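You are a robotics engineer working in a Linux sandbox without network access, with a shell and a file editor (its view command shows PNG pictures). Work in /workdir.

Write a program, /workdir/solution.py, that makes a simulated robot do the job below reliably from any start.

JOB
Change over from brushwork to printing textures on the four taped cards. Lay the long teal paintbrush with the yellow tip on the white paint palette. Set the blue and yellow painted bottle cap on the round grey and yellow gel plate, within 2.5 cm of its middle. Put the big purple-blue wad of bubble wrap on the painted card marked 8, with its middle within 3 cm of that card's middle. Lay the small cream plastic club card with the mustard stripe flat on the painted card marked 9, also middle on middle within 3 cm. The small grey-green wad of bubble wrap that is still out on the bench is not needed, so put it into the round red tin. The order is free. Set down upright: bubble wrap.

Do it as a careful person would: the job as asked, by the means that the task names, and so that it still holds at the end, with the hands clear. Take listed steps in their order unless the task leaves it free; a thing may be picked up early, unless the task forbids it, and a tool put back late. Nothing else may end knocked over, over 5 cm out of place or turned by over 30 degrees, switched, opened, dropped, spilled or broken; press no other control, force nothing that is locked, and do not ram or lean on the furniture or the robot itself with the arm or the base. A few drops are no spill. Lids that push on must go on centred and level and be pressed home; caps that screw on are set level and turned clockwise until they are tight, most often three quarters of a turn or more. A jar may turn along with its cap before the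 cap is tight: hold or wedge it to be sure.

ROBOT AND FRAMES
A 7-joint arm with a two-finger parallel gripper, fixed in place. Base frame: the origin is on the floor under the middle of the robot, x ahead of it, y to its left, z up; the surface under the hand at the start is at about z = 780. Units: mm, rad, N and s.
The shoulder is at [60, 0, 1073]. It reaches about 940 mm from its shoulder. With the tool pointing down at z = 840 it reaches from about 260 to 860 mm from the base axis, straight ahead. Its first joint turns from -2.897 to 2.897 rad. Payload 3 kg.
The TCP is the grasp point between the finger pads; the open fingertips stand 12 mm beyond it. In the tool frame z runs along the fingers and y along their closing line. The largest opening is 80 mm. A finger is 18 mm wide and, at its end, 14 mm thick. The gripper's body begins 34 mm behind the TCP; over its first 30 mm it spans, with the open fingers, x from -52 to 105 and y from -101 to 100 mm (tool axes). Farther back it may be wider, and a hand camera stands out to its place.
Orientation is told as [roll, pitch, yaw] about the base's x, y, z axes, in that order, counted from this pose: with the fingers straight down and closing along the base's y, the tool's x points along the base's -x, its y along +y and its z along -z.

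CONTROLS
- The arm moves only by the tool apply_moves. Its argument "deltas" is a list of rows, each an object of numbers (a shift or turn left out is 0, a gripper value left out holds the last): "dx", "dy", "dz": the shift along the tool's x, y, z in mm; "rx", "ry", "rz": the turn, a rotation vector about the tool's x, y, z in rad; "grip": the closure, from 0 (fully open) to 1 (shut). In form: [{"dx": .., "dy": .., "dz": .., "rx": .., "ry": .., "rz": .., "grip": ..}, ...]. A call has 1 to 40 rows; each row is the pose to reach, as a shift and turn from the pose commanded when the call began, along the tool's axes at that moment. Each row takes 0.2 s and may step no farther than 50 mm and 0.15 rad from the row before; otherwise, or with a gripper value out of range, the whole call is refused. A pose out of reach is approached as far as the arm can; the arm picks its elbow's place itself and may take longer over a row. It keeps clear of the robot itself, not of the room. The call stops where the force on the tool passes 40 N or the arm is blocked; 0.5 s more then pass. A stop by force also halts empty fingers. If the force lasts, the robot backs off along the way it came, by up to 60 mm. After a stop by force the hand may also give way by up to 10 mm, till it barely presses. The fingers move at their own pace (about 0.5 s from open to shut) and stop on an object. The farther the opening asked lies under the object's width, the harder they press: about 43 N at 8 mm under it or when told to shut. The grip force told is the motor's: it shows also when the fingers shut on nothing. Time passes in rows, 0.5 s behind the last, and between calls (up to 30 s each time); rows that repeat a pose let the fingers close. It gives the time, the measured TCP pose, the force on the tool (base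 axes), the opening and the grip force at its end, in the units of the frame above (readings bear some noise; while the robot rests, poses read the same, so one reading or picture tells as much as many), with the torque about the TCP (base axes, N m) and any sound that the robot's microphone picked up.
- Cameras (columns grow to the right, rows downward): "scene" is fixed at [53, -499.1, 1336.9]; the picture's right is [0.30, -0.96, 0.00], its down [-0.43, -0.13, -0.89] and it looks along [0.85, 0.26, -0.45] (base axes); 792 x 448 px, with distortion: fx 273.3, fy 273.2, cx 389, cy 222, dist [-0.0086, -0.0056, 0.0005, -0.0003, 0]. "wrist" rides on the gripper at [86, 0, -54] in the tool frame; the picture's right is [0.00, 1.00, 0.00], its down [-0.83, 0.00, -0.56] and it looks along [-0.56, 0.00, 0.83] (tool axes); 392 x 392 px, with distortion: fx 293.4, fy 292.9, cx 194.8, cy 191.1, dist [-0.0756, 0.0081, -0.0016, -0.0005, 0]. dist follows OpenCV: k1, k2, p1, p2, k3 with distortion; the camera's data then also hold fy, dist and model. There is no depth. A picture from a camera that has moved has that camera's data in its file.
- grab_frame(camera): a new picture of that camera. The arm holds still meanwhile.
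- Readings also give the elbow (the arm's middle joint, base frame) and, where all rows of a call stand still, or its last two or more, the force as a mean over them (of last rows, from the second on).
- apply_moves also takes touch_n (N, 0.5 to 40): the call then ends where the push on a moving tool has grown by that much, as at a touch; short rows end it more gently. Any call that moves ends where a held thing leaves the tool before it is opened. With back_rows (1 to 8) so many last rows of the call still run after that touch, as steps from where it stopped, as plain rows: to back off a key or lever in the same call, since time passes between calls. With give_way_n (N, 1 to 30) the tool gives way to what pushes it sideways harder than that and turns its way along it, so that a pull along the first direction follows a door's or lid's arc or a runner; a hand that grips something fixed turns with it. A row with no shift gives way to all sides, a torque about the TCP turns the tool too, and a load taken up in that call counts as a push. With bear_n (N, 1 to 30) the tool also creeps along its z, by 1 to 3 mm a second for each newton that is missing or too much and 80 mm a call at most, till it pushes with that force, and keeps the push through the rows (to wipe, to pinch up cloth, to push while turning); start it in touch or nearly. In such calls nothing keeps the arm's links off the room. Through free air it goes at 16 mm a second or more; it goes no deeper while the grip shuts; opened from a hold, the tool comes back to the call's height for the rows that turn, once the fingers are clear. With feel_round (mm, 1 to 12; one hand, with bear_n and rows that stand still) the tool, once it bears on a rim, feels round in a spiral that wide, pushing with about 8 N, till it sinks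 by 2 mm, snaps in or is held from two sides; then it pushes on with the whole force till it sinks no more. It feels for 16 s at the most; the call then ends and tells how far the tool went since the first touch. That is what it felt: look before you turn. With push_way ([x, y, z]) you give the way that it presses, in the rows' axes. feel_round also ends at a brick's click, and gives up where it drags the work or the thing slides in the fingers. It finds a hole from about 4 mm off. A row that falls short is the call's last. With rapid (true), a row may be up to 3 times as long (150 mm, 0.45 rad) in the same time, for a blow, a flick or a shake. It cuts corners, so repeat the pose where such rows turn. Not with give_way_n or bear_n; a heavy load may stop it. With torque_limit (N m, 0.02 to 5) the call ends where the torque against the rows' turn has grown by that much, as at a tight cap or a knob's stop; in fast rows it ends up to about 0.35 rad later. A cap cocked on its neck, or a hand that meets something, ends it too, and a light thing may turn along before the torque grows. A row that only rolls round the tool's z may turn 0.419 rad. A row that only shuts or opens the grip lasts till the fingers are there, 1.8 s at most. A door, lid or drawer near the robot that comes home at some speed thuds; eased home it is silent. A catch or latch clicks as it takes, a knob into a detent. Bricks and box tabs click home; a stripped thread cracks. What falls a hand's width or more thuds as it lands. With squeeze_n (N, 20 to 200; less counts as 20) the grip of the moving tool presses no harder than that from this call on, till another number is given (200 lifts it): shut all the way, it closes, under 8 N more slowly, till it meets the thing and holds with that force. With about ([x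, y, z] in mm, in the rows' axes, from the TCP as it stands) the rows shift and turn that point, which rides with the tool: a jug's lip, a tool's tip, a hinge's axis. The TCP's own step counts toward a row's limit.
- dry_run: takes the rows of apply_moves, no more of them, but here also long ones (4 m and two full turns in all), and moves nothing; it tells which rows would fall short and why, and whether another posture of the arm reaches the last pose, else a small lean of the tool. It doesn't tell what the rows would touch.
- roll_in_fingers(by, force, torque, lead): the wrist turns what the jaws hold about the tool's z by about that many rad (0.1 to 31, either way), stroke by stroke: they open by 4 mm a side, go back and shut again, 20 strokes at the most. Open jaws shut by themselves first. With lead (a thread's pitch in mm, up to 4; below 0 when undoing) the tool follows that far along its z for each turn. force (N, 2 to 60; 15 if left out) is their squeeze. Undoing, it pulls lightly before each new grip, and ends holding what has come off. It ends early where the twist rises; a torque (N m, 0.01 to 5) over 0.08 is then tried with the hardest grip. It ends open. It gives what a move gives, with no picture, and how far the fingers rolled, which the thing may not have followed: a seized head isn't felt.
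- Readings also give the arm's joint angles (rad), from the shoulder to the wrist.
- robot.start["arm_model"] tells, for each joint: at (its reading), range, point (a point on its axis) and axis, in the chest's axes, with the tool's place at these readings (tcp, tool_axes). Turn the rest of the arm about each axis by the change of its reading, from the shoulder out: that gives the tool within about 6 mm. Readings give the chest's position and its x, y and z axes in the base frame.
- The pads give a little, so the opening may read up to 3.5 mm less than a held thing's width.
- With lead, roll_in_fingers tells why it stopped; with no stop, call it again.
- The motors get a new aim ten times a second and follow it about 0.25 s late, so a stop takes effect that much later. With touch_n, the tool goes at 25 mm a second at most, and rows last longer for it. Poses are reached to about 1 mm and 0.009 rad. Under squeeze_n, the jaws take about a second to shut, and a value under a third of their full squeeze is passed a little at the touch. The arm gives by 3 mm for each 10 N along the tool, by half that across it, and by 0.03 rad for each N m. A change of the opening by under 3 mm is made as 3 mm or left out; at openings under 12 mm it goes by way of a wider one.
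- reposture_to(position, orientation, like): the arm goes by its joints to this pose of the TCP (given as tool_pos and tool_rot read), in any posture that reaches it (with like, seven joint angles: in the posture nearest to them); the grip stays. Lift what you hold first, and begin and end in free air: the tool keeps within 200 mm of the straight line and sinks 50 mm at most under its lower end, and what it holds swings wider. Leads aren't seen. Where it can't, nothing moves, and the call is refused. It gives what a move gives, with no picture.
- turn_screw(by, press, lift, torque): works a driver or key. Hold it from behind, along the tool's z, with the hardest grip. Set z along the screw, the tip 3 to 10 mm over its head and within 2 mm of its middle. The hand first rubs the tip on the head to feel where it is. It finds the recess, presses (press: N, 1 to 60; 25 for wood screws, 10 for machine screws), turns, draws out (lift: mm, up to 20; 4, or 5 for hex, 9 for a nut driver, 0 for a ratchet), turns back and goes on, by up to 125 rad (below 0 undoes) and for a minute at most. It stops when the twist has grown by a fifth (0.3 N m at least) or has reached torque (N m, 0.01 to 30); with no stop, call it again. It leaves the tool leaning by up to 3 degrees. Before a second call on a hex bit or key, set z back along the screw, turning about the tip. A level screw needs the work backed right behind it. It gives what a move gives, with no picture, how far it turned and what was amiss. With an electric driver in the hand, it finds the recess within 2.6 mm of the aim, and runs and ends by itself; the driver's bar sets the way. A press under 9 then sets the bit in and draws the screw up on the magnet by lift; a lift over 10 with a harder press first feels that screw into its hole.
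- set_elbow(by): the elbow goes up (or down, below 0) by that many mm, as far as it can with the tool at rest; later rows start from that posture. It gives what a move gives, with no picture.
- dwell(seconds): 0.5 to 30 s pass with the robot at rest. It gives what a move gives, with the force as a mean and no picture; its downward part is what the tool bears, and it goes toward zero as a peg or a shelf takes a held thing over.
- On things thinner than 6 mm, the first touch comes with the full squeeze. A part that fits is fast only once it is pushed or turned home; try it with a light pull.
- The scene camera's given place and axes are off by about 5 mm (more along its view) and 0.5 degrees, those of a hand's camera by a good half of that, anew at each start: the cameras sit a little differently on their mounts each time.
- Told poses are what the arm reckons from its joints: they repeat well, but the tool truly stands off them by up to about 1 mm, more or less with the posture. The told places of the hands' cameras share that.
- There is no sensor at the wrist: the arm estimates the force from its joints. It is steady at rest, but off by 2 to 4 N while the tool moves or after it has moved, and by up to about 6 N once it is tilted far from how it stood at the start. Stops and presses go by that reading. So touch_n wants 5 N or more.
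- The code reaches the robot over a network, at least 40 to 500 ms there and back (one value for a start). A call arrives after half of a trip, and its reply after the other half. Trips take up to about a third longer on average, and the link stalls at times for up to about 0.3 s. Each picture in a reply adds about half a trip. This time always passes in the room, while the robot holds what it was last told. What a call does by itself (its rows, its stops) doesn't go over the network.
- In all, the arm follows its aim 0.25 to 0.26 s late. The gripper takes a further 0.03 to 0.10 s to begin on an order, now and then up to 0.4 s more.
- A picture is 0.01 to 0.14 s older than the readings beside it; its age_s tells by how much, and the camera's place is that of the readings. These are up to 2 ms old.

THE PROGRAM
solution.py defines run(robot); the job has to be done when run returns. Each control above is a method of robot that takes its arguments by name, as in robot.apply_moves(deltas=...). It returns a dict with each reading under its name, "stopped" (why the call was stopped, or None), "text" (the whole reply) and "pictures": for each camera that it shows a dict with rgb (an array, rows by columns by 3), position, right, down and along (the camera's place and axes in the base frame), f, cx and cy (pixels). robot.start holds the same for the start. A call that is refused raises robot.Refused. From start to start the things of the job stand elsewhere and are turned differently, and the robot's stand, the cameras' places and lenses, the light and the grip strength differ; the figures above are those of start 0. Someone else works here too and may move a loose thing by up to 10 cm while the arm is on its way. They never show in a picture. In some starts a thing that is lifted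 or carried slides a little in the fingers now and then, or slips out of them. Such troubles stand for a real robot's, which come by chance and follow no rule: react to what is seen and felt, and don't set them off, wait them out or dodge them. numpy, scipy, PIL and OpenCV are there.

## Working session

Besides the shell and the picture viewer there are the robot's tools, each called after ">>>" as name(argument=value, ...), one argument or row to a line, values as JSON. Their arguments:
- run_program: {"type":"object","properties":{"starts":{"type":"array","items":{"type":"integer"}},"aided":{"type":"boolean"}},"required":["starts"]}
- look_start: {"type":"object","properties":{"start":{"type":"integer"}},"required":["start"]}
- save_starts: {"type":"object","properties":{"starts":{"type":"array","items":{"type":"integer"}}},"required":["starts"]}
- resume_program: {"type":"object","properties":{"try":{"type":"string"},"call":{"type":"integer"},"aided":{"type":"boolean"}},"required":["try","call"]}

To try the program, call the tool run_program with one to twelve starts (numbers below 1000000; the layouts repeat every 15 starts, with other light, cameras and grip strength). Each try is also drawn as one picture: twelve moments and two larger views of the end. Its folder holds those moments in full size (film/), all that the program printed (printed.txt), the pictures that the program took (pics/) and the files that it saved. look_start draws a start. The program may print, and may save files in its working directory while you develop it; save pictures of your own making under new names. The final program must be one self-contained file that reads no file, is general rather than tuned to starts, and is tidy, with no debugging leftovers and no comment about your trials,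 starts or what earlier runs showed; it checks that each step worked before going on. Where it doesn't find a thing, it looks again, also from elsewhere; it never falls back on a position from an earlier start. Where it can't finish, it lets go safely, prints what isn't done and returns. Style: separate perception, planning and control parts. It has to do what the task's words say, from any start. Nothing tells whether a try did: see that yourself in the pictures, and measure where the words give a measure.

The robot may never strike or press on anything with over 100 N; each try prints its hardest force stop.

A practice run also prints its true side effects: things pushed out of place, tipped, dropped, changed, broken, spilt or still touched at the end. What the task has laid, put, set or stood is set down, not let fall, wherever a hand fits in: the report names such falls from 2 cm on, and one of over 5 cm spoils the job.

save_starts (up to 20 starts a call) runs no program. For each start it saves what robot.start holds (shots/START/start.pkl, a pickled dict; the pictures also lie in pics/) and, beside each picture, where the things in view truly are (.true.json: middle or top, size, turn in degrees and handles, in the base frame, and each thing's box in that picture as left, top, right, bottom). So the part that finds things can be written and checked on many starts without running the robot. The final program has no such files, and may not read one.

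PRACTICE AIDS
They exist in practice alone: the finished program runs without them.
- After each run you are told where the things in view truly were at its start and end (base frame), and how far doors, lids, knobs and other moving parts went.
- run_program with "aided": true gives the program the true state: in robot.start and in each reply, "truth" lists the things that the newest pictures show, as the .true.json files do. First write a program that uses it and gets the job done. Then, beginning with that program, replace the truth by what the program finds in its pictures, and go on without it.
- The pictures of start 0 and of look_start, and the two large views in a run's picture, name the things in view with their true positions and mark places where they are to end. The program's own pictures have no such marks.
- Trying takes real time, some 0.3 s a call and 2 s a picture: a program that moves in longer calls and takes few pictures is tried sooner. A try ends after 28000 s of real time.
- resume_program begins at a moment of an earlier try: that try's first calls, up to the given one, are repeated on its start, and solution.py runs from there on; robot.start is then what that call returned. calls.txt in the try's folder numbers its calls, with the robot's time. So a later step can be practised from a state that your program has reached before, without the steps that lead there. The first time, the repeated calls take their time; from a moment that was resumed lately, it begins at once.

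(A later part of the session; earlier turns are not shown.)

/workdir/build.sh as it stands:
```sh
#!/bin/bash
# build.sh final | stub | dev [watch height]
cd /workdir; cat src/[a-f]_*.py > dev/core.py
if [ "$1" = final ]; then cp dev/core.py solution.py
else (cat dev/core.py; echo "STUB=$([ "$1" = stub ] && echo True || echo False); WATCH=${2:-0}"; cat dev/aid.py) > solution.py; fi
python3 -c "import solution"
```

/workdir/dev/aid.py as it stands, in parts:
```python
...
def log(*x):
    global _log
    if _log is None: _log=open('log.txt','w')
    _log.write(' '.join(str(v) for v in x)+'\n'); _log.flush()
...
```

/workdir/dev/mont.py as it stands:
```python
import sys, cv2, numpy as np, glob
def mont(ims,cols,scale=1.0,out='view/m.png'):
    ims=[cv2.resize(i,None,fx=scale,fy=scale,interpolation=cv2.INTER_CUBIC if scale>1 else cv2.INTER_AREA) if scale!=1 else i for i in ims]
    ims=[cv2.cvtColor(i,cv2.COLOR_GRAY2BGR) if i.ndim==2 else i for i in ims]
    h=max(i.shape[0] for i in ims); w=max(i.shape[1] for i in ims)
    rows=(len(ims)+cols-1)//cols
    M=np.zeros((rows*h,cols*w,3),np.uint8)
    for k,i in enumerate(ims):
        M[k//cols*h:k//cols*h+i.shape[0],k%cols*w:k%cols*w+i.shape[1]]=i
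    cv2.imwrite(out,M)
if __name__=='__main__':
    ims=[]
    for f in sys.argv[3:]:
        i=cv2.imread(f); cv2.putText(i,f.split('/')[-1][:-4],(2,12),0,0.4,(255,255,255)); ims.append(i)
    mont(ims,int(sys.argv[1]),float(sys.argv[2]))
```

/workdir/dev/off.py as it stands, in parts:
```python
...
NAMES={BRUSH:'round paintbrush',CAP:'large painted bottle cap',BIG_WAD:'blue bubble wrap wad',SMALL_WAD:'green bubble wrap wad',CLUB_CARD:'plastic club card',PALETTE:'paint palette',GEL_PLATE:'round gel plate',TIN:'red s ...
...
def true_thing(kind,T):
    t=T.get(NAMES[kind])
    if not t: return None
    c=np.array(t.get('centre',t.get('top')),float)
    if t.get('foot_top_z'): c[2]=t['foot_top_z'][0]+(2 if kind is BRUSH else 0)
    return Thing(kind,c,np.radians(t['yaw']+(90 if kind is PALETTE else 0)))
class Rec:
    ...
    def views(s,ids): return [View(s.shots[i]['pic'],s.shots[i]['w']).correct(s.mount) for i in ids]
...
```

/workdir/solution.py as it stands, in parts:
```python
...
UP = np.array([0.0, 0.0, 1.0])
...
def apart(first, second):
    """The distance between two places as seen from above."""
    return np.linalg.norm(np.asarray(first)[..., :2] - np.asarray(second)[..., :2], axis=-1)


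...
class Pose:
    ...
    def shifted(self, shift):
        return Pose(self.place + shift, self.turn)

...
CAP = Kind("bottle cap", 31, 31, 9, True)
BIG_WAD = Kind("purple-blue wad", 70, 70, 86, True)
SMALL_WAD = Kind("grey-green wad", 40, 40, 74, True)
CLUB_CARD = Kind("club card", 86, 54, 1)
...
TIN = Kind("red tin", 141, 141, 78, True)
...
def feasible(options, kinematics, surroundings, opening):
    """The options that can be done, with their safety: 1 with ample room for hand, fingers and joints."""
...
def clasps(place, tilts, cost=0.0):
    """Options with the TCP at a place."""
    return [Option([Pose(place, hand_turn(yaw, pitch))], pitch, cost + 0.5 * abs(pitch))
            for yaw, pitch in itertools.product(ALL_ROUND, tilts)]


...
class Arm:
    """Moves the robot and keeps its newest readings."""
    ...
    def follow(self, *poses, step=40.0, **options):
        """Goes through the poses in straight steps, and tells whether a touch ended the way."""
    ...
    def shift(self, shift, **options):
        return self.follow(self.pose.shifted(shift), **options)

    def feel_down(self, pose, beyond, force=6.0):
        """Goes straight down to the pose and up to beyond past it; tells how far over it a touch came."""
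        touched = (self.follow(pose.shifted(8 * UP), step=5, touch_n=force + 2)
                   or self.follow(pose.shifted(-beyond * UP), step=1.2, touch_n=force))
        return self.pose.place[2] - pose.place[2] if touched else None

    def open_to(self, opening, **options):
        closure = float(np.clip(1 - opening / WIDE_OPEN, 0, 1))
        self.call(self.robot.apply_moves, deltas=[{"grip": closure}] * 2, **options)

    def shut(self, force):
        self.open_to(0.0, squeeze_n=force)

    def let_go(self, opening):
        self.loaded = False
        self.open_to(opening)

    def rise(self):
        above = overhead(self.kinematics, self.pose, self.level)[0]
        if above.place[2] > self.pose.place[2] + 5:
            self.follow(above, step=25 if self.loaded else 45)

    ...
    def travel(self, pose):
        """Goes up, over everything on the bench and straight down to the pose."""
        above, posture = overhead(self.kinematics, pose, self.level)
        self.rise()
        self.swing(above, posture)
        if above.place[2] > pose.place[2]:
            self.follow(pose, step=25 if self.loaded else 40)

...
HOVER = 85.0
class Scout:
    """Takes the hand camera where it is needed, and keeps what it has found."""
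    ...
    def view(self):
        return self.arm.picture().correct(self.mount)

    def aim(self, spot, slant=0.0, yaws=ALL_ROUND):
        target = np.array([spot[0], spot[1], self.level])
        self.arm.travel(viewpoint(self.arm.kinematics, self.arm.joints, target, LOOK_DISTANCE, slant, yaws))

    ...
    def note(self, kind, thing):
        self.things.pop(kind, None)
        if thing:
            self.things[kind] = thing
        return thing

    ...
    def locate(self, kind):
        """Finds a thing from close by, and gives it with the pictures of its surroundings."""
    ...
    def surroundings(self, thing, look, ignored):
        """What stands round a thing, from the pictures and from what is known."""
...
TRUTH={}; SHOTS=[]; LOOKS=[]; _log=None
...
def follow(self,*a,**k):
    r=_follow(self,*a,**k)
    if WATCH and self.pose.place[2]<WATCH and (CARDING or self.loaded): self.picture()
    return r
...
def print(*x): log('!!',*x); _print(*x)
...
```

```bash
cd /workdir; cat dev/x.sh; cat > dev/x2.py <<'E'

def _run(robot):
    arm=Arm(robot); scout=Scout(arm); rng=np.random.default_rng(int(abs(robot.start['tool_pos'][0])*10))
    for spot in ((400,300),(400,-100)): scout.aim(spot); scout.view()
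    for k in NAMES: scout.note(k,true_thing(k))
    for kind,variants in ((BIG_WAD,[(54,0,'s8'),(54,0,'s14'),(54,0,'q20'),(44,40,'s8'),(44,40,'s14'),(44,40,'q20')]),(SMALL_WAD,[(46,0,'s8'),(46,0,'s14'),(46,0,'q20'),(59,0,'s8')])):
        if not true_thing(kind): continue
        thing,look=scout.locate(kind); sur=scout.surroundings(thing,look,[kind]); home=thing.foot
        op=80 if kind is BIG_WAD else 64
        for h,pitch,mode in variants*3:
            th=true_thing(kind); T0=dict(TRUTH[NAMES[kind]])
            if T0['tilt']>20: print('TIPPED'); break
            place=np.array([*th.foot[:2],780.+h])+np.append(rng.normal(0,1.5,2),0)
            opts=[o for o in feasible(clasps(place,np.radians([pitch])),arm.kinematics,sur,op) if o.safety>0.5]
            if not opts: print('no room',h,pitch); continue
            pose=opts[rng.integers(len(opts))].poses[0]
            try:
                arm.open_to(op); arm.travel(pose.shifted(HOVER*UP))
                if arm.follow(pose,step=5,touch_n=6): print('touch',h,pitch)
                if mode=='q20':
                    for i in range(3):
                        arm.shut(20)
                        if not arm.readings['stopped']: break
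                else:
                    for opening in np.arange(kind.width-8,4,-4):
                        for i in range(3):
                            arm.open_to(opening)
                            if not arm.readings['stopped']: break
                        if arm.grip_force>float(mode[1:]): break
                w0,f0=arm.opening,arm.grip_force; T1=dict(TRUTH[NAMES[kind]])
                arm.loaded=True; arm.shift(150*UP,step=25); T2=dict(TRUTH[NAMES[kind]])
                arm.shift(np.array([0,100,0])); arm.shift(np.array([0,-100,0])); T3=dict(TRUTH[NAMES[kind]]); w1,f1=arm.opening,arm.grip_force
                back=np.append(home[:2]-place[:2],0)
                arm.follow(pose.shifted(back+30*UP),step=25); t=arm.feel_down(pose.shifted(back),1.5,force=5); arm.let_go(op); arm.shift(70*UP,step=14)
                T4=TRUTH[NAMES[kind]]
                print(kind.name[:6],h,pitch,mode,'relyaw %4.0f'%((np.degrees(np.arctan2(pose.turn[1,1],pose.turn[0,1]))-T0['yaw'])%180),'w',w0,f0,'->',w1,f1,'moved %.0f'%apart(np.array(T0['centre']),np.array(T1['centre'])),'tilt',T1['tilt'],T2['tilt'],T3['tilt'],T4['tilt'],'dz',T3['centre'][2]-T0['centre'][2]-150,'touch',t and round(t,1),'err %.0f'%apart(np.array(T4['centre']),home))
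            except Trouble as e:
                print(kind.name[:6],h,pitch,mode,'TROUBLE',e,w0,f0); arm.let_go(op); arm.rise()
E
./build.sh stub 0; cat dev/x2.py >> solution.py; sed -i 's/^def print(\*x): log(.!!.,\*x); _print(\*x)/def print(*x): log("!!",*x)/' solution.py; python3 -c "import solution"; python3 - <<'E'
exec(open('/workdir/dev/off.py').read())
for d in sorted(glob.glob('runs/01[014]*')):
    r=pickle.load(open(d+'/rec.pkl','rb')); T=r['shots'][12]['truth']; s=int(d.split('start')[1])
    print(s,s%15,[(k.name[:6],T[NAMES[k]]['centre'][:2]) for k in (BIG_WAD,SMALL_WAD,CAP,TIN,CLUB_CARD) if NAMES[k] in T])
E
```

```text
#!/bin/bash
cd /workdir; ./build.sh stub 0; echo "$2" >> solution.py; cat dev/$1.py >> solution.py
15 0 [('purple', [470.0, 161.0]), ('grey-g', [413.0, 322.0]), ('bottle', [449.0, 432.0]), ('red ti', [416.0, -172.0]), ('club c', [380.0, 137.0])]
19 4 [('purple', [531.0, 230.0]), ('grey-g', [337.0, 448.0]), ('bottle', [315.0, 234.0]), ('red ti', [327.0, 67.0]), ('club c', [380.0, 237.0])]
16 1 [('purple', [365.0, 288.0]), ('grey-g', [324.0, 482.0]), ('bottle', [242.0, 239.0]), ('red ti', [387.0, -238.0]), ('club c', [330.0, 137.0])]
17 2 [('purple', [382.0, 167.0]), ('grey-g', [208.0, 596.0]), ('bottle', [258.0, 220.0]), ('red ti', [341.0, -103.0]), ('club c', [330.0, 287.0])]
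18 3 [('purple', [329.0, 130.0]), ('grey-g', [505.0, 506.0]), ('bottle', [429.0, 357.0]), ('red ti', [386.0, -90.0]), ('club c', [430.0, 187.0])]
20 5 [('purple', [428.0, 163.0]), ('grey-g', [338.0, 375.0]), ('bottle', [388.0, 75.0]), ('red ti', [485.0, -193.0]), ('club c', [367.0, 139.0])]
21 6 [('purple', [440.0, 286.0]), ('grey-g', [346.0, 424.0]), ('bottle', [309.0, 536.0]), ('red ti', [403.0, -83.0]), ('club c', [330.0, 287.0])]
22 7 [('purple', [458.0, 301.0]), ('grey-g', [227.0, 312.0]), ('bottle', [364.0, 501.0]), ('red ti', [298.0, 137.0]), ('club c', [330.0, 287.0])]
23 8 [('purple', [524.0, 297.0]), ('grey-g', [304.0, 283.0]), ('bottle', [361.0, 383.0]), ('red ti', [422.0, -3.0]), ('club c', [380.0, 237.0])]
34 4 [('purple', [531.0, 230.0]), ('grey-g', [337.0, 448.0]), ('bottle', [315.0, 234.0]), ('red ti', [327.0, 67.0]), ('club c', [380.0, 237.0])]
24 9 [('purple', [577.0, 127.0]), ('grey-g', [495.0, 148.0]), ('bottle', [377.0, 206.0]), ('red ti', [405.0, -256.0]), ('club c', [430.0, 87.0])]
25 10 [('purple', [530.0, -121.0]), ('grey-g', [423.0, 231.0]), ('bottle', [332.0, 199.0]), ('red ti', [362.0, -204.0]), ('club c', [430.0, 87.0])]
26 11 [('purple', [509.0, 274.0]), ('grey-g', [260.0, 417.0]), ('bottle', [378.0, 128.0]), ('red ti', [379.0, -170.0]), ('club c', [380.0, 237.0])]
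27 12 [('purple', [524.0, 143.0]), ('grey-g', [303.0, 430.0]), ('bottle', [327.0, 222.0]), ('red ti', [425.0, -84.0]), ('club c', [380.0, 137.0])]
28 13 [('purple', [404.0, -13.0]), ('grey-g', [217.0, 268.0]), ('bottle', [358.0, 426.0]), ('red ti', [380.0, -201.0]), ('club c', [330.0, 137.0])]
29 14 [('purple', [412.0, 366.0]), ('grey-g', [457.0, 582.0]), ('bottle', [409.0, 168.0]), ('red ti', [423.0, -24.0]), ('club c', [380.0, 237.0])]
```

>>> run_program(
  starts=[21,23],
  aided=true,
)

```text
start 21: the program ran to its end; ended at 1100 s after 585 calls; force stops 1, the hardest at 40 N; side effects: none; picture: runs/015_start21/film.png
truly, at the start (base frame, mm): round paintbrush middle [632.0, 242.0, 787.0], turned 75.0 degrees; paint palette middle [625.0, 397.0, 788.0], turned -89.0 degrees; large painted bottle cap middle [309.0, 536.0, 784.0], turned 149.0 degrees; round gel plate middle [774.0, 415.0, 784.0], turned -90.0 degrees; blue bubble wrap wad middle [440.0, 286.0, 823.0], turned 46.0 degrees; number 8 card top [775.0, 243.0, 782.0], turned -90.0 degrees; green bubble wrap wad middle [346.0, 424.0, 817.0], turned 128.0 degrees; red scrap tin middle [403.0, -83.0, 819.0], turned -54.0 degrees; plastic club card middle [330.0, 287.0, 797.0], turned -90.0 degrees; number 9 card top [678.0, 88.0, 782.0], turned -90.0 degrees; pliers handle middle [437.0, 232.0, 784.0], turned to 4.4 degrees (shut 0.0, open 40.0); teal pliers middle [421.0, 217.0, 784.0], turned -105.0 degrees; black marker middle [503.0, 452.0, 788.0], turned -137.0 degrees; ochre paint tube cap middle [563.0, 510.0, 799.0], turned 118.0 degrees; white paper scrap middle [554.0, 554.0, 780.0], its own corners [[520.0, 559.0, 780.0], [528.0, 494.0, 780.0], [583.0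, 570.0, 780.0], [583.0, 597.0, 780.0]], 100% lying open; ochre paint tube middle [607.0, 534.0, 791.0], turned 118.0 degrees
truly, at the end (base frame, mm): round paintbrush middle [632.0, 242.0, 787.0], turned 75.0 degrees; paint palette middle [625.0, 397.0, 788.0], turned -89.0 degrees; large painted bottle cap middle [309.0, 536.0, 784.0], turned 149.0 degrees; round gel plate middle [774.0, 415.0, 784.0], turned -90.0 degrees; blue bubble wrap wad middle [436.0, 282.0, 823.0], turned -6.0 degrees; number 8 card top [775.0, 243.0, 782.0], turned -90.0 degrees; green bubble wrap wad middle [344.0, 425.0, 817.0], turned 75.0 degrees; red scrap tin middle [403.0, -83.0, 819.0], turned -54.0 degrees; plastic club card middle [330.0, 287.0, 797.0], turned -90.0 degrees; number 9 card top [678.0, 88.0, 782.0], turned -90.0 degrees; washi tape roll middle [330.0, 300.0, 788.0], turned -90.0 degrees; black marker middle [503.0, 452.0, 788.0], turned -137.0 degrees; pliers handle middle [437.0, 232.0, 784.0], turned to 4.4 degrees (shut 0.0, open 40.0); ochre paint tube cap middle [563.0, 510.0, 799.0], turned 118.0 degrees; teal pliers middle [421.0, 217.0, 784.0], turned -105.0 degrees; white paper scrap middle [554.0, 554.0, 780.0], its own corners [[520.0, 559.0, 780.0], [528.0, 494.0, 780.0], [583.0, 570.0, 780.0], [583.0, 597.0, 780.0]], 100% lying open
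truly, parts that move: pliers handle turns from 0 (shut) to 40 (open) degrees: 4.4 at the start, 4.4 to 4.4 on the way, 4.4 at the end; water mister pump slides from 0 (shut) to 6 (open) mm: -0 at the start, -0 to -0 on the way, -0 at the end

start 23: the program ran to its end; ended at 634 s after 363 calls; force stops 0; side effects: wrap blue tipped; wrap blue was dropped, not set down; blue bubble wrap wad was let fall 9 cm into its place; picture: runs/015_start23/film.png
truly, at the start (base frame, mm): round paintbrush middle [682.0, 192.0, 787.0], turned 75.0 degrees; paint palette middle [675.0, 347.0, 788.0], turned -89.0 degrees; large painted bottle cap middle [361.0, 383.0, 784.0], turned -153.0 degrees; round gel plate middle [824.0, 365.0, 784.0], turned -90.0 degrees; blue bubble wrap wad middle [524.0, 297.0, 823.0], turned -168.0 degrees; number 8 card top [825.0, 193.0, 782.0], turned -90.0 degrees; green bubble wrap wad middle [304.0, 283.0, 817.0], turned -18.0 degrees; red scrap tin middle [422.0, -3.0, 819.0], turned 59.0 degrees; plastic club card middle [380.0, 237.0, 797.0], turned -90.0 degrees; number 9 card top [728.0, 38.0, 782.0], turned -90.0 degrees
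truly, at the end (base frame, mm): round paintbrush middle [682.0, 192.0, 787.0], turned 75.0 degrees; paint palette middle [675.0, 347.0, 788.0], turned -89.0 degrees; large painted bottle cap middle [361.0, 383.0, 784.0], turned -153.0 degrees; round gel plate middle [824.0, 365.0, 784.0], turned -90.0 degrees; blue bubble wrap wad middle [525.0, 313.0, 811.0], turned 57.0 degrees; number 8 card top [825.0, 193.0, 782.0], turned -90.0 degrees; green bubble wrap wad middle [312.0, 286.0, 817.0], turned -37.0 degrees; red scrap tin middle [422.0, -3.0, 819.0], turned 59.0 degrees; plastic club card middle [380.0, 237.0, 797.0], turned -90.0 degrees; number 9 card top [728.0, 38.0, 782.0], turned -90.0 degrees; washi tape roll middle [380.0, 250.0, 788.0], turned -90.0 degrees; pliers handle middle [487.0, 182.0, 784.0], turned to 4.4 degrees (shut 0.0, open 40.0); teal pliers middle [471.0, 167.0, 784.0], turned -105.0 degrees; purple stencil middle [438.0, 49.0, 845.0], turned 75.0 degrees; grey bubble wrap wad middle [384.0, 15.0, 821.0], turned 64.0 degrees; black marker middle [553.0, 404.0, 788.0], turned -143.0 degrees
truly, parts that move: pliers handle turns from 0 (shut) to 40 (open) degrees: 4.4 at the start, 4.4 to 4.4 on the way, 4.4 at the end; punch button slides from 0 (shut) to 4 (open) mm: -0 at the start, -0 to -0 on the way, -0 at the end
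```

```bash
cd /workdir; grep -h '!!' runs/015_*/log.txt | cut -c4-170
```

```text
purple 54 0 s8 relyaw   34 w 47.5 8.3 -> 47.5 9.0 moved 8 tilt 2 2 2 0 dz 1.0 touch 7.7 err 10
purple 54 0 s14 relyaw   28 w 40.7 14.8 -> 47.1 5.1 moved 4 tilt 3 0 0 0 dz -1.0 touch None err 6
purple 54 0 q20 relyaw   75 w 51.9 10.0 -> 41.0 18.0 moved 7 tilt 1 1 1 0 dz -1.0 touch 0.7 err 8
touch 44 40
purple 44 40 s8 TROUBLE the arm was stopped: stopped in row 7: the force on the tool passed its limit at 40 N (the readings are from after the stop); the commanded pos
touch 44 40
purple 44 40 s14 relyaw   52 w 46.5 17.9 -> 44.1 14.9 moved 3 tilt 1 7 7 0 dz -5.0 touch 17.3 err 1
purple 44 40 q20 relyaw   18 w 58.0 12.2 -> 43.3 17.3 moved 1 tilt 2 1 1 0 dz -1.0 touch 0.9 err 6
purple 54 0 s8 relyaw   75 w 39.9 13.4 -> 39.5 12.2 moved 10 tilt 0 11 11 0 dz -5.0 touch 9.4 err 11
purple 54 0 s14 relyaw   74 w 37.3 19.0 -> 37.1 17.3 moved 15 tilt 1 1 1 0 dz -1.0 touch 3.6 err 14
purple 54 0 q20 relyaw   86 w 46.7 5.0 -> 37.3 17.9 moved 5 tilt 1 7 7 0 dz -4.0 touch 6.9 err 6
touch 44 40
purple 44 40 s8 relyaw   17 w 41.9 18.9 -> 42.9 7.0 moved 10 tilt 0 0 0 0 dz 0.0 touch 11.1 err 10
touch 44 40
purple 44 40 s14 relyaw   78 w 44.2 14.2 -> 44.1 13.7 moved 6 tilt 2 2 2 0 dz 0.0 touch 7.1 err 5
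purple 44 40 q20 relyaw  173 w 52.6 15.4 -> 42.6 16.6 moved 1 tilt 0 1 1 0 dz 1.0 touch None err 3
purple 54 0 s8 relyaw  135 w 43.9 11.1 -> 43.9 10.9 moved 7 tilt 1 1 1 0 dz 1.0 touch 0.8 err 7
purple 54 0 s14 relyaw   76 w 37.4 17.0 -> 36.9 18.6 moved 14 tilt 0 0 0 0 dz 0.0 touch 2.9 err 15
purple 54 0 q20 relyaw   35 w 54.0 12.6 -> 42.2 17.8 moved 6 tilt 6 9 9 0 dz -2.0 touch 7.7 err 3
purple 44 40 s8 TROUBLE it slipped out of the fingers 47.7 11.7
touch 44 40
purple 44 40 s14 relyaw   59 w 48.2 14.4 -> 47.5 9.1 moved 4 tilt 2 7 7 0 dz -4.0 touch 16.9 err 2
touch 44 40
purple 44 40 q20 relyaw   29 w 50.2 12.7 -> 40.0 17.7 moved 3 tilt 1 4 4 0 dz -1.0 touch 14.8 err 6
grey-g 46 0 s8 relyaw   32 w 21.4 10.5 -> 21.4 10.4 moved 2 tilt 2 2 2 0 dz 1.0 touch None err 2
grey-g 46 0 s14 relyaw  133 w 24.6 19.5 -> 24.4 18.9 moved 2 tilt 0 0 1 0 dz 0.0 touch 0.0 err 0
grey-g 46 0 q20 relyaw  117 w 26.5 17.5 -> 25.9 19.9 moved 0 tilt 1 1 1 0 dz 0.0 touch 0.2 err 2
grey-g 59 0 s8 relyaw  167 w 17.9 12.4 -> 17.9 12.5 moved 3 tilt 1 1 1 0 dz -1.0 touch None err 2
grey-g 46 0 s8 relyaw  119 w 29.5 8.4 -> 29.5 8.4 moved 2 tilt 1 1 1 0 dz 0.0 touch -0.5 err 1
grey-g 46 0 s14 relyaw  169 w 22.4 15.1 -> 22.4 15.3 moved 2 tilt 1 1 1 0 dz 0.0 touch None err 2
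grey-g 46 0 q20 relyaw    1 w 22.6 18.1 -> 20.7 19.4 moved 2 tilt 2 2 1 0 dz 1.0 touch None err 2
grey-g 59 0 s8 relyaw  152 w 18.1 12.1 -> 18.1 12.0 moved 4 tilt 0 1 0 0 dz 0.0 touch -0.4 err 1
grey-g 46 0 s8 relyaw  117 w 29.1 9.0 -> 29.1 8.9 moved 0 tilt 1 1 1 0 dz 0.0 touch 0.2 err 1
grey-g 46 0 s14 relyaw    8 w 20.2 18.7 -> 20.2 18.6 moved 1 tilt 1 1 1 0 dz 0.0 touch None err 1
grey-g 46 0 q20 relyaw  169 w 22.9 17.7 -> 21.7 17.4 moved 4 tilt 1 2 1 0 dz 1.0 touch -0.4 err 1
grey-g 59 0 s8 relyaw  160 w 21.2 8.7 -> 21.2 8.1 moved 1 tilt 0 0 0 0 dz 0.0 touch None err 2
purple 54 0 s8 relyaw   78 w 6.1 0.0 -> 6.1 0.0 moved 72 tilt 0 0 0 0 dz -150.0 touch None err 72
purple 54 0 s14 relyaw   83 w 37.4 18.8 -> 37.1 19.1 moved 6 tilt 1 4 4 0 dz -1.0 touch 4.9 err 5
purple 54 0 q20 relyaw   80 w 42.5 17.0 -> 40.0 18.0 moved 4 tilt 1 0 0 0 dz 0.0 touch None err 4
touch 44 40
purple 44 40 s8 relyaw  168 w 43.6 8.8 -> 43.6 7.9 moved 1 tilt 1 1 1 0 dz 0.0 touch 10.2 err 3
purple 44 40 s14 relyaw    8 w 44.6 14.5 -> 44.6 15.1 moved 3 tilt 1 1 1 0 dz 0.0 touch None err 4
purple 44 40 q20 relyaw   15 w 42.8 16.4 -> 41.8 17.7 moved 4 tilt 3 3 3 0 dz 2.0 touch 0.1 err 6
purple 54 0 s8 TROUBLE it slipped out of the fingers 43.2 8.6
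TIPPED
grey-g 46 0 s8 relyaw  158 w 22.3 13.8 -> 22.3 13.2 moved 1 tilt 1 1 1 0 dz 0.0 touch 0.4 err 2
grey-g 46 0 s14 relyaw   79 w 26.6 14.7 -> 26.6 14.7 moved 4 tilt 1 1 1 0 dz 0.0 touch 0.6 err 3
grey-g 46 0 q20 relyaw   86 w 26.6 19.5 -> 26.6 19.1 moved 1 tilt 0 0 0 0 dz 0.0 touch 0.3 err 1
grey-g 59 0 s8 relyaw   96 w 25.9 10.8 -> 25.9 10.4 moved 2 tilt 1 8 8 0 dz -1.0 touch 2.6 err 8
grey-g 46 0 s8 relyaw   93 w 29.5 8.3 -> 29.5 8.0 moved 2 tilt 1 1 1 0 dz -1.0 touch 0.3 err 1
grey-g 46 0 s14 relyaw   35 w 19.4 18.7 -> 19.4 17.8 moved 2 tilt 2 2 2 0 dz 0.0 touch 0.2 err 1
grey-g 46 0 q20 relyaw   84 w 27.4 17.3 -> 27.4 17.1 moved 0 tilt 0 0 0 0 dz -1.0 touch -0.1 err 1
grey-g 59 0 s8 relyaw   34 w 18.4 11.0 -> 18.4 11.1 moved 4 tilt 1 1 1 0 dz 1.0 touch 1.6 err 2
grey-g 46 0 s8 relyaw    2 w 22.0 11.4 -> 22.0 11.3 moved 1 tilt 0 0 1 0 dz 1.0 touch -0.6 err 2
grey-g 46 0 s14 relyaw   35 w 19.4 18.4 -> 19.1 18.3 moved 2 tilt 2 3 3 0 dz 0.0 touch 1.1 err 2
grey-g 46 0 q20 relyaw   35 w 22.7 12.2 -> 19.4 17.6 moved 4 tilt 1 3 3 0 dz -1.0 touch 1.8 err 2
grey-g 59 0 s8 relyaw  124 w 21.2 9.4 -> 21.2 9.6 moved 6 tilt 4 4 4 0 dz 1.0 touch 0.5 err 9
```

```bash
cd /workdir; cat > dev/x2.py <<'E'

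def print(*x): log("!!",*x)
def _run(robot):
    arm=Arm(robot); scout=Scout(arm); rng=np.random.default_rng(int(abs(robot.start['tool_pos'][0])*10))
    for spot in ((400,300),(400,-100)): scout.aim(spot); scout.view()
    for k in NAMES: scout.note(k,true_thing(k))
    for kind,variants in ((BIG_WAD,[(54,0,'q20'),(54,-8,'q20'),(54,16,'q20'),(51,0,'q20'),(51,-16,'q20')]*5),(SMALL_WAD,[(52,0,'q20'),(52,16,'q20'),(56,-16,'q20'),(56,0,'q20')]*3)):
        if not true_thing(kind): continue
        thing,look=scout.locate(kind); sur=scout.surroundings(thing,look,[kind]); home=thing.foot
        op=80 if kind is BIG_WAD else 64
        for h,pitch,mode in variants:
            th=true_thing(kind); T0=dict(TRUTH[NAMES[kind]])
            if T0['tilt']>20: print('TIPPED'); break
            place=np.array([*th.foot[:2],780.+h])+np.append(rng.normal(0,1.5,2),0)
            opts=[o for o in feasible(clasps(place,np.radians([pitch])),arm.kinematics,sur,op) if o.safety>0.5]
            if not opts: print('no room',h,pitch); continue
            pose=opts[rng.integers(len(opts))].poses[0]
            try:
                arm.open_to(op); arm.travel(pose.shifted(HOVER*UP))
                if arm.follow(pose,step=5,touch_n=6): print('touch',h,pitch,round(arm.pose.place[2]-pose.place[2],1))
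                ws=[]
                for i in range(6):
                    arm.shut(20); ws.append(arm.opening)
                    if i and abs(ws[-1]-ws[-2])<1: break
                w0,f0=arm.opening,arm.grip_force; T1=dict(TRUTH[NAMES[kind]])
                arm.loaded=True; arm.shift(150*UP,step=25); T2=dict(TRUTH[NAMES[kind]])
                arm.shift(np.array([0,100,0])); arm.shift(np.array([0,-100,0])); T3=dict(TRUTH[NAMES[kind]]); w1,f1=arm.opening,arm.grip_force
                back=np.append(home[:2]-place[:2],0)
                arm.follow(pose.shifted(back+30*UP),step=25); t=arm.feel_down(pose.shifted(back),1.5,force=5); arm.let_go(op); arm.shift(70*UP,step=14)
                T4=TRUTH[NAMES[kind]]
                print(kind.name[:6],h,pitch,'rel %4.0f'%((np.degrees(np.arctan2(pose.turn[1,1],pose.turn[0,1]))-T0['yaw'])%180),'turn %3.0f'%((T1['yaw']-T0['yaw']+180)%360-180),ws,'->',w1,f1,'moved %.0f'%apart(np.array(T0['centre']),np.array(T1['centre'])),'tilt',T1['tilt'],T2['tilt'],T3['tilt'],T4['tilt'],'dz',T3['centre'][2]-T0['centre'][2]-150,'touch',t and round(t,1),'err %.0f'%apart(np.array(T4['centre']),home))
            except Trouble as e:
                print(kind.name[:6],h,pitch,mode,'TROUBLE',e,w0,f0); arm.let_go(op); arm.rise()
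E
dev/x.sh x2; python3 -c "import solution"
```

```text
(no output)
```

>>> run_program(
  starts=[21,23],
  aided=true,
)

```text
start 21: the program ran to its end; ended at 1240 s after 625 calls; force stops 0; side effects: none; picture: runs/016_start21/film.png
truly, at the start (base frame, mm): round paintbrush middle [632.0, 242.0, 787.0], turned 75.0 degrees; paint palette middle [625.0, 397.0, 788.0], turned -89.0 degrees; large painted bottle cap middle [309.0, 536.0, 784.0], turned 149.0 degrees; round gel plate middle [774.0, 415.0, 784.0], turned -90.0 degrees; blue bubble wrap wad middle [440.0, 286.0, 823.0], turned 46.0 degrees; number 8 card top [775.0, 243.0, 782.0], turned -90.0 degrees; green bubble wrap wad middle [346.0, 424.0, 817.0], turned 128.0 degrees; red scrap tin middle [403.0, -83.0, 819.0], turned -54.0 degrees; plastic club card middle [330.0, 287.0, 797.0], turned -90.0 degrees; number 9 card top [678.0, 88.0, 782.0], turned -90.0 degrees; pliers handle middle [437.0, 232.0, 784.0], turned to 4.4 degrees (shut 0.0, open 40.0); teal pliers middle [421.0, 217.0, 784.0], turned -105.0 degrees; black marker middle [503.0, 452.0, 788.0], turned -137.0 degrees; ochre paint tube cap middle [563.0, 510.0, 799.0], turned 118.0 degrees; white paper scrap middle [554.0, 554.0, 780.0], its own corners [[520.0, 559.0, 780.0], [528.0, 494.0, 780.0], [583.0, 570.0, 780.0], [583.0, 597.0, 780.0]], 100% lying open; ochre paint tube middle [607.0, 534.0, 791.0], turned 118.0 degrees
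truly, at the end (base frame, mm): round paintbrush middle [632.0, 242.0, 787.0], turned 75.0 degrees; paint palette middle [625.0, 397.0, 788.0], turned -89.0 degrees; large painted bottle cap middle [309.0, 536.0, 784.0], turned 149.0 degrees; round gel plate middle [774.0, 415.0, 784.0], turned -90.0 degrees; blue bubble wrap wad middle [435.0, 286.0, 823.0], turned 10.0 degrees; number 8 card top [775.0, 243.0, 782.0], turned -90.0 degrees; green bubble wrap wad middle [347.0, 418.0, 817.0], turned -130.0 degrees; red scrap tin middle [403.0, -83.0, 819.0], turned -54.0 degrees; plastic club card middle [330.0, 287.0, 797.0], turned -90.0 degrees; number 9 card top [678.0, 88.0, 782.0], turned -90.0 degrees; black marker middle [503.0, 452.0, 788.0], turned -137.0 degrees; pliers handle middle [437.0, 232.0, 784.0], turned to 4.4 degrees (shut 0.0, open 40.0); ochre paint tube cap middle [563.0, 510.0, 799.0], turned 118.0 degrees; teal pliers middle [421.0, 217.0, 784.0], turned -105.0 degrees; white paper scrap middle [554.0, 554.0, 780.0], its own corners [[520.0, 559.0, 780.0], [528.0, 494.0, 780.0], [583.0, 570.0, 780.0], [583.0, 597.0, 780.0]], 100% lying open; ochre paint tube middle [607.0, 534.0, 791.0], turned 118.0 degrees
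truly, parts that move: pliers handle turns from 0 (shut) to 40 (open) degrees: 4.4 at the start, 4.4 to 4.4 on the way, 4.4 at the end; water mister pump slides from 0 (shut) to 6 (open) mm: -0 at the start, -0 to -0 on the way, -0 at the end; punch button slides from 0 (shut) to 4 (open) mm: -0 at the start, -0 to -0 on the way, -0 at the end

start 23: the program ran to its end; ended at 1109 s after 629 calls; force stops 0; side effects: none; picture: runs/016_start23/film.png
truly, at the start (base frame, mm): round paintbrush middle [682.0, 192.0, 787.0], turned 75.0 degrees; paint palette middle [675.0, 347.0, 788.0], turned -89.0 degrees; large painted bottle cap middle [361.0, 383.0, 784.0], turned -153.0 degrees; round gel plate middle [824.0, 365.0, 784.0], turned -90.0 degrees; blue bubble wrap wad middle [524.0, 297.0, 823.0], turned -168.0 degrees; number 8 card top [825.0, 193.0, 782.0], turned -90.0 degrees; green bubble wrap wad middle [304.0, 283.0, 817.0], turned -18.0 degrees; red scrap tin middle [422.0, -3.0, 819.0], turned 59.0 degrees; plastic club card middle [380.0, 237.0, 797.0], turned -90.0 degrees; number 9 card top [728.0, 38.0, 782.0], turned -90.0 degrees
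truly, at the end (base frame, mm): round paintbrush middle [682.0, 192.0, 787.0], turned 75.0 degrees; paint palette middle [675.0, 347.0, 788.0], turned -89.0 degrees; large painted bottle cap middle [361.0, 383.0, 784.0], turned -153.0 degrees; round gel plate middle [824.0, 365.0, 784.0], turned -90.0 degrees; blue bubble wrap wad middle [528.0, 299.0, 823.0], turned -164.0 degrees; number 8 card top [825.0, 193.0, 782.0], turned -90.0 degrees; green bubble wrap wad middle [303.0, 283.0, 817.0], turned 105.0 degrees; red scrap tin middle [422.0, -3.0, 819.0], turned 59.0 degrees; plastic club card middle [380.0, 237.0, 797.0], turned -90.0 degrees; number 9 card top [728.0, 38.0, 782.0], turned -90.0 degrees; washi tape roll middle [380.0, 250.0, 788.0], turned -90.0 degrees; pliers handle middle [487.0, 182.0, 784.0], turned to 4.4 degrees (shut 0.0, open 40.0); teal pliers middle [471.0, 167.0, 784.0], turned -105.0 degrees; purple stencil middle [438.0, 49.0, 845.0], turned 75.0 degrees; grey bubble wrap wad middle [384.0, 15.0, 821.0], turned 64.0 degrees; black marker middle [553.0, 402.0, 788.0], turned -137.0 degrees
truly, parts that move: pliers handle turns from 0 (shut) to 40 (open) degrees: 4.4 at the start, 4.4 to 4.4 on the way, 4.4 at the end; punch button slides from 0 (shut) to 4 (open) mm: -0 at the start, -0 to -0 on the way, -0 at the end
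```

```bash
cd /workdir; grep -h '!!' runs/016_*/log.txt | cut -c4-170
```

```text
purple 54 0 rel   34 turn  -6 [57.7, 47.5, 45.2, 45.2] -> 42.9 17.3 moved 5 tilt 8 10 10 0 dz -1.0 touch 6.6 err 7
purple 54 -8 rel   19 turn   0 [0.0, 0.0] -> 0.0 26.7 moved 90 tilt 0 0 0 0 dz -150.0 touch None err 92
purple 54 16 rel  107 turn   0 [49.7, 41.5, 40.6] -> 40.6 18.1 moved 4 tilt 2 2 2 0 dz 2.0 touch None err 4
purple 51 0 rel   46 turn  -2 [57.5, 47.8, 45.8, 45.8] -> 42.0 18.7 moved 0 tilt 2 10 10 0 dz -3.0 touch 9.1 err 6
purple 51 -16 rel   74 turn  -4 [51.9, 43.6, 43.3] -> 42.1 17.9 moved 2 tilt 1 1 1 0 dz -1.0 touch 1.9 err 6
purple 54 0 rel   50 turn   2 [56.3, 45.8, 44.2, 44.1] -> 41.5 17.2 moved 6 tilt 1 10 10 0 dz -4.0 touch 8.8 err 2
purple 54 -8 rel  109 turn  18 [48.4, 38.7, 37.6, 37.6] -> 37.6 18.0 moved 8 tilt 1 1 1 0 dz 0.0 touch 0.9 err 12
purple 54 16 rel   61 turn  -2 [56.9, 48.4, 44.5, 44.6] -> 41.9 18.4 moved 3 tilt 0 7 7 0 dz -3.0 touch 7.5 err 1
touch 51 0 0.3
purple 51 0 rel   45 turn   1 [57.6, 49.3, 46.1, 45.8] -> 42.6 17.5 moved 6 tilt 0 8 8 0 dz -3.0 touch 8.2 err 1
touch 51 -16 0.9
purple 51 -16 rel   94 turn  -3 [49.1, 40.8, 39.6, 39.3] -> 39.1 18.4 moved 5 tilt 1 1 1 0 dz -1.0 touch 1.5 err 4
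purple 54 0 rel   48 turn   2 [53.4, 46.3, 44.5, 44.5] -> 42.2 18.1 moved 6 tilt 1 6 6 0 dz -3.0 touch 6.6 err 4
purple 54 -8 rel  142 turn -11 [55.2, 46.9, 42.9, 42.5] -> 42.5 18.4 moved 1 tilt 1 1 1 0 dz 1.0 touch None err 2
purple 54 16 rel  103 turn  -1 [49.1, 41.2, 40.2, 40.2] -> 40.0 18.1 moved 2 tilt 3 3 3 0 dz 1.0 touch None err 4
purple 51 0 rel   63 turn  -2 [56.6, 46.3, 45.5] -> 42.5 17.8 moved 4 tilt 0 9 9 0 dz -4.0 touch 8.5 err 2
purple 51 -16 rel  166 turn  -5 [48.2, 40.4, 38.7, 38.6] -> 36.8 17.8 moved 1 tilt 4 5 5 0 dz -4.0 touch 5.7 err 5
purple 54 0 rel    4 turn   8 [46.8, 39.8, 39.1] -> 39.0 18.1 moved 5 tilt 2 2 2 0 dz 2.0 touch None err 3
purple 54 -8 rel  176 turn  -1 [48.2, 40.4, 39.6] -> 39.6 17.6 moved 2 tilt 1 1 1 0 dz 2.0 touch None err 3
purple 54 16 rel  148 turn -27 [50.8, 39.8, 37.7, 37.2] -> 37.2 18.6 moved 10 tilt 1 1 1 0 dz 2.0 touch None err 10
touch 51 0 0.6
purple 51 0 rel  135 turn   0 [55.5, 47.2, 44.9, 44.6] -> 43.9 18.7 moved 2 tilt 1 1 1 0 dz 0.0 touch 0.8 err 3
purple 51 -16 rel   65 turn  -3 [56.6, 45.5, 44.5, 44.5] -> 41.7 17.9 moved 6 tilt 0 8 8 0 dz -4.0 touch 8.8 err 1
purple 54 0 rel   60 turn   0 [53.6, 45.2, 44.2, 44.2] -> 40.0 19.1 moved 6 tilt 1 10 10 0 dz -5.0 touch 9.9 err 1
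purple 54 -8 rel   89 turn  -8 [47.5, 39.3, 38.0, 38.0] -> 37.1 18.5 moved 5 tilt 1 8 8 0 dz -4.0 touch 7.6 err 3
purple 54 16 rel   47 turn   2 [56.9, 48.9, 45.6, 45.6] -> 41.9 18.6 moved 5 tilt 1 9 9 0 dz -4.0 touch 8.5 err 3
purple 51 0 rel   98 turn   1 [48.8, 39.4, 38.7] -> 37.7 18.6 moved 6 tilt 1 8 8 0 dz -5.0 touch 7.6 err 4
purple 51 -16 rel  106 turn   6 [50.1, 41.0, 40.2] -> 40.2 18.1 moved 2 tilt 1 1 1 0 dz 0.0 touch 0.4 err 5
grey-g 52 0 rel  132 turn   0 [27.6, 25.2, 25.2] -> 25.2 17.6 moved 1 tilt 0 1 0 0 dz 1.0 touch -0.2 err 3
grey-g 52 16 rel   73 turn  35 [28.7, 20.5, 20.2] -> 19.2 18.7 moved 5 tilt 11 12 12 0 dz 0.0 touch 2.4 err 7
grey-g 56 -16 rel   92 turn  -4 [26.9, 25.0, 25.0] -> 25.0 18.5 moved 1 tilt 1 5 5 0 dz -2.0 touch 2.3 err 5
grey-g 56 0 rel   86 turn -10 [26.7, 24.6, 24.6] -> 24.4 17.8 moved 4 tilt 2 6 6 0 dz -2.0 touch 6.8 err 4
grey-g 52 0 rel   91 turn  -5 [28.9, 25.4, 25.2] -> 25.2 18.2 moved 2 tilt 0 0 0 0 dz -1.0 touch 1.5 err 3
grey-g 52 16 rel   46 turn  26 [18.9, 18.2] -> 17.8 19.3 moved 7 tilt 0 1 1 0 dz -1.0 touch 1.6 err 9
grey-g 56 -16 rel  100 turn   1 [27.7, 25.4, 25.4] -> 25.4 17.9 moved 2 tilt 1 0 0 0 dz 0.0 touch 0.0 err 1
grey-g 56 0 rel   79 turn  41 [29.1, 19.9, 19.2] -> 19.0 17.6 moved 10 tilt 2 3 3 0 dz 0.0 touch None err 7
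grey-g 52 0 rel   37 turn  12 [19.8, 18.3, 18.3] -> 18.1 17.6 moved 3 tilt 2 3 3 0 dz 0.0 touch 2.0 err 3
grey-g 52 16 rel   46 turn  17 [20.5, 18.9, 18.9] -> 18.6 18.0 moved 3 tilt 2 3 3 0 dz -1.0 touch None err 5
grey-g 56 -16 rel   48 turn  12 [21.8, 19.1, 19.1] -> 17.9 18.4 moved 4 tilt 2 5 5 0 dz 0.0 touch 2.5 err 4
grey-g 56 0 rel  122 turn -27 [27.0, 21.4, 21.4] -> 21.4 18.0 moved 5 tilt 3 3 3 0 dz 0.0 touch 0.5 err 6
purple 54 0 rel   78 turn -19 [49.0, 40.3, 37.8, 37.8] -> 37.1 19.4 moved 5 tilt 2 8 9 0 dz -4.0 touch 7.1 err 6
purple 54 -8 rel  114 turn  21 [52.9, 44.3, 37.8, 37.8] -> 37.8 18.2 moved 9 tilt 3 3 3 0 dz 0.0 touch None err 10
purple 54 16 rel   74 turn  -6 [52.6, 43.6, 41.0, 41.0] -> 41.4 17.4 moved 6 tilt 1 1 1 0 dz 0.0 touch 1.0 err 9
touch 51 0 0.3
purple 51 0 rel  171 turn   0 [49.3, 41.0, 39.2, 39.2] -> 39.2 18.2 moved 1 tilt 3 3 3 0 dz 0.0 touch 0.0 err 4
purple 51 -16 rel  141 turn -30 [57.2, 47.9, 38.2, 36.4, 36.4] -> 36.4 19.1 moved 8 tilt 6 6 12 0 dz -3.0 touch 4.4 err 21
purple 54 0 rel  170 turn  -4 [47.9, 39.6, 38.5, 38.5] -> 38.5 17.1 moved 4 tilt 5 5 5 0 dz 2.0 touch None err 1
purple 54 -8 rel  124 turn  31 [52.2, 42.5, 37.1, 37.1] -> 37.1 18.0 moved 11 tilt 1 1 1 0 dz 0.0 touch 0.8 err 13
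purple 54 16 rel  164 turn  -4 [49.0, 40.7, 38.2, 38.2] -> 38.2 18.4 moved 3 tilt 1 1 1 0 dz 0.0 touch 0.1 err 2
purple 51 0 rel   67 turn  -5 [46.4, 43.6, 43.6] -> 40.7 18.4 moved 7 tilt 0 7 7 0 dz -5.0 touch 6.9 err 5
purple 51 -16 rel   79 turn  -9 [44.3, 39.6, 39.6] -> 38.2 18.0 moved 3 tilt 1 7 8 0 dz -3.0 touch 5.7 err 1
purple 54 0 rel   99 turn   1 [47.9, 38.9, 37.8, 37.8] -> 36.7 19.5 moved 1 tilt 1 6 6 0 dz -3.0 touch 5.4 err 1
purple 54 -8 rel   80 turn  -8 [51.1, 42.5, 40.0, 40.0] -> 39.2 18.8 moved 5 tilt 1 1 0 0 dz 1.0 touch -0.4 err 4
purple 54 16 rel   49 turn   2 [51.1, 45.4, 43.6, 43.6] -> 40.7 18.3 moved 5 tilt 1 9 10 0 dz -4.0 touch 9.5 err 2
purple 51 0 rel   87 turn  -5 [40.0, 38.9, 38.9] -> 37.4 18.4 moved 2 tilt 2 8 8 0 dz -4.0 touch 7.6 err 4
purple 51 -16 rel   53 turn   2 [53.6, 46.4, 45.0, 45.0] -> 41.8 17.2 moved 4 tilt 3 11 11 0 dz -4.0 touch 9.3 err 2
purple 54 0 rel   21 turn  24 [47.2, 39.6, 37.8, 37.8] -> 37.8 18.7 moved 8 tilt 1 1 1 0 dz 2.0 touch None err 9
purple 54 -8 rel   27 turn   1 [52.6, 45.0, 44.3] -> 43.6 20.1 moved 3 tilt 1 3 3 0 dz -1.0 touch 3.2 err 3
purple 54 16 rel   35 turn  -3 [56.5, 47.9, 44.3, 43.6] -> 41.4 17.1 moved 3 tilt 4 8 8 0 dz -3.0 touch 8.1 err 1
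purple 51 0 rel  138 turn  -1 [52.9, 45.4, 43.9, 43.9] -> 43.9 19.4 moved 3 tilt 3 3 3 0 dz -1.0 touch 0.5 err 7
touch 51 -16 0.6
purple 51 -16 rel   49 turn   0 [55.1, 47.2, 46.1, 46.1] -> 41.8 17.2 moved 5 tilt 1 11 11 0 dz -4.0 touch 10.9 err 6
purple 54 0 rel  136 turn  19 [42.5, 40.7, 40.7] -> 40.7 17.3 moved 7 tilt 2 2 2 0 dz -1.0 touch 1.5 err 6
purple 54 -8 rel  176 turn  -1 [47.9, 40.3, 39.2, 39.2] -> 38.5 18.6 moved 3 tilt 1 1 1 0 dz 3.0 touch None err 2
purple 54 16 rel   57 turn  -1 [50.0, 44.6, 43.9] -> 40.3 19.0 moved 4 tilt 1 10 10 0 dz -5.0 touch 8.9 err 2
purple 51 0 rel   21 turn  24 [41.4, 39.6, 39.6] -> 39.6 17.4 moved 4 tilt 2 2 2 0 dz 0.0 touch 0.3 err 4
purple 51 -16 rel   26 turn  -6 [53.6, 47.2, 45.7, 45.7] -> 42.5 19.0 moved 3 tilt 7 10 11 0 dz -3.0 touch 6.2 err 4
grey-g 52 0 rel  178 turn  -1 [21.2, 19.1, 19.1] -> 19.1 18.4 moved 2 tilt 0 0 0 0 dz 0.0 touch None err 2
grey-g 52 16 rel   59 turn  22 [23.4, 20.2, 20.2] -> 18.7 18.4 moved 8 tilt 2 5 5 0 dz -1.0 touch 1.0 err 9
grey-g 56 -16 rel  140 turn -17 [25.2, 20.2, 20.2] -> 20.2 19.0 moved 2 tilt 1 1 1 0 dz 0.0 touch 0.1 err 4
grey-g 56 0 rel   57 turn  31 [18.7, 17.6, 17.6] -> 17.3 18.2 moved 3 tilt 2 3 3 0 dz -1.0 touch 0.9 err 1
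grey-g 52 0 rel   54 turn  33 [24.8, 18.7, 18.4] -> 18.4 18.6 moved 4 tilt 1 2 2 0 dz 0.0 touch 0.4 err 2
grey-g 52 16 rel   22 turn   1 [20.2, 18.4, 18.4] -> 18.4 17.9 moved 1 tilt 1 1 1 0 dz 0.0 touch 0.3 err 2
grey-g 56 -16 rel   61 turn  35 [19.1, 16.9, 16.9] -> 16.9 18.6 moved 14 tilt 6 6 6 0 dz 1.0 touch 0.9 err 11
grey-g 56 0 rel  157 turn  -2 [22.7, 20.2, 20.2] -> 20.2 17.4 moved 2 tilt 1 1 1 0 dz 1.0 touch None err 1
grey-g 52 0 rel  130 turn  -1 [28.4, 24.8, 24.8] -> 24.8 18.9 moved 1 tilt 0 0 0 0 dz 0.0 touch 0.0 err 0
grey-g 52 16 rel   91 turn  -2 [29.2, 25.6, 25.6] -> 25.6 18.2 moved 1 tilt 1 2 2 0 dz 0.0 touch 1.6 err 2
grey-g 56 -16 rel   43 turn  16 [21.6, 17.6, 17.6] -> 17.3 19.8 moved 2 tilt 3 7 7 0 dz 1.0 touch 0.7 err 5
grey-g 56 0 rel    4 turn  -1 [18.0, 18.0] -> 18.0 17.5 moved 1 tilt 0 0 0 0 dz 1.0 touch -1.1 err 1
```

```bash
cd /workdir
cat > dev/v2.py <<'E'
exec(open('/workdir/dev/off.py').read())
RS=[Rec(d) for d in sorted(glob.glob('runs/01[014]*'))]
for R in RS:
    vs=R.views(R.looks[0]['views'])
    out=[]
    for v in vs:
        l=np.log(cv2.GaussianBlur(v.rgb,(0,0),1.5)+8); a=l[...,0]-l[...,1]; b=l[...,2]-l[...,1]
        m=(a>0.12)&(a<0.6)&(b<-0.25)&(b>-1.1)&(v.clear>0)
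        out.append([m.mean(),np.median(a[m]),np.median(b[m]),np.median(v.rgb[...,1][m])])
    out=np.array(out)
    print(R.start,'frac',out[:,0].mean().round(2),'a',np.percentile(out[:,1],[0,50,100]),'b',np.percentile(out[:,2],[0,50,100]),'G',np.percentile(out[:,3],[0,50,100]))
E
python3 dev/v2.py
```

```text
15 frac 0.52 a [0.28 0.32 0.39] b [-0.6  -0.54 -0.51] G [100. 127. 158.]
19 frac 0.51 a [0.28 0.32 0.36] b [-0.61 -0.56 -0.51] G [ 94. 130. 159.]
16 frac 0.48 a [0.27 0.31 0.37] b [-0.63 -0.57 -0.55] G [ 89. 110. 144.]
17 frac 0.45 a [0.26 0.31 0.36] b [-0.57 -0.53 -0.48] G [ 96. 124. 173.]
18 frac 0.55 a [0.29 0.33 0.37] b [-0.61 -0.56 -0.53] G [ 85. 112. 140.]
20 frac 0.47 a [0.25 0.31 0.33] b [-0.55 -0.53 -0.47] G [117. 152. 190.]
21 frac 0.46 a [0.23 0.27 0.32] b [-0.56 -0.53 -0.48] G [ 95. 121. 159.]
22 frac 0.48 a [0.28 0.34 0.38] b [-0.63 -0.58 -0.54] G [ 88. 116. 156.]
23 frac 0.51 a [0.28 0.33 0.37] b [-0.63 -0.57 -0.52] G [ 90. 128. 178.]
34 frac 0.51 a [0.26 0.3  0.36] b [-0.63 -0.55 -0.52] G [ 91. 122. 161.]
24 frac 0.54 a [0.28 0.33 0.37] b [-0.57 -0.52 -0.47] G [ 94. 141. 172.]
25 frac 0.52 a [0.23 0.29 0.34] b [-0.59 -0.51 -0.46] G [ 96. 148. 169.]
26 frac 0.5 a [0.26 0.3  0.34] b [-0.6  -0.54 -0.49] G [106. 130. 160.]
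27 frac 0.5 a [0.25 0.29 0.34] b [-0.6  -0.55 -0.52] G [ 96. 120. 153.]
28 frac 0.5 a [0.36 0.43 0.47] b [-0.68 -0.63 -0.56] G [ 63. 123. 147.]
29 frac 0.51 a [0.31 0.35 0.37] b [-0.62 -0.58 -0.54] G [ 89. 109. 150.]
```

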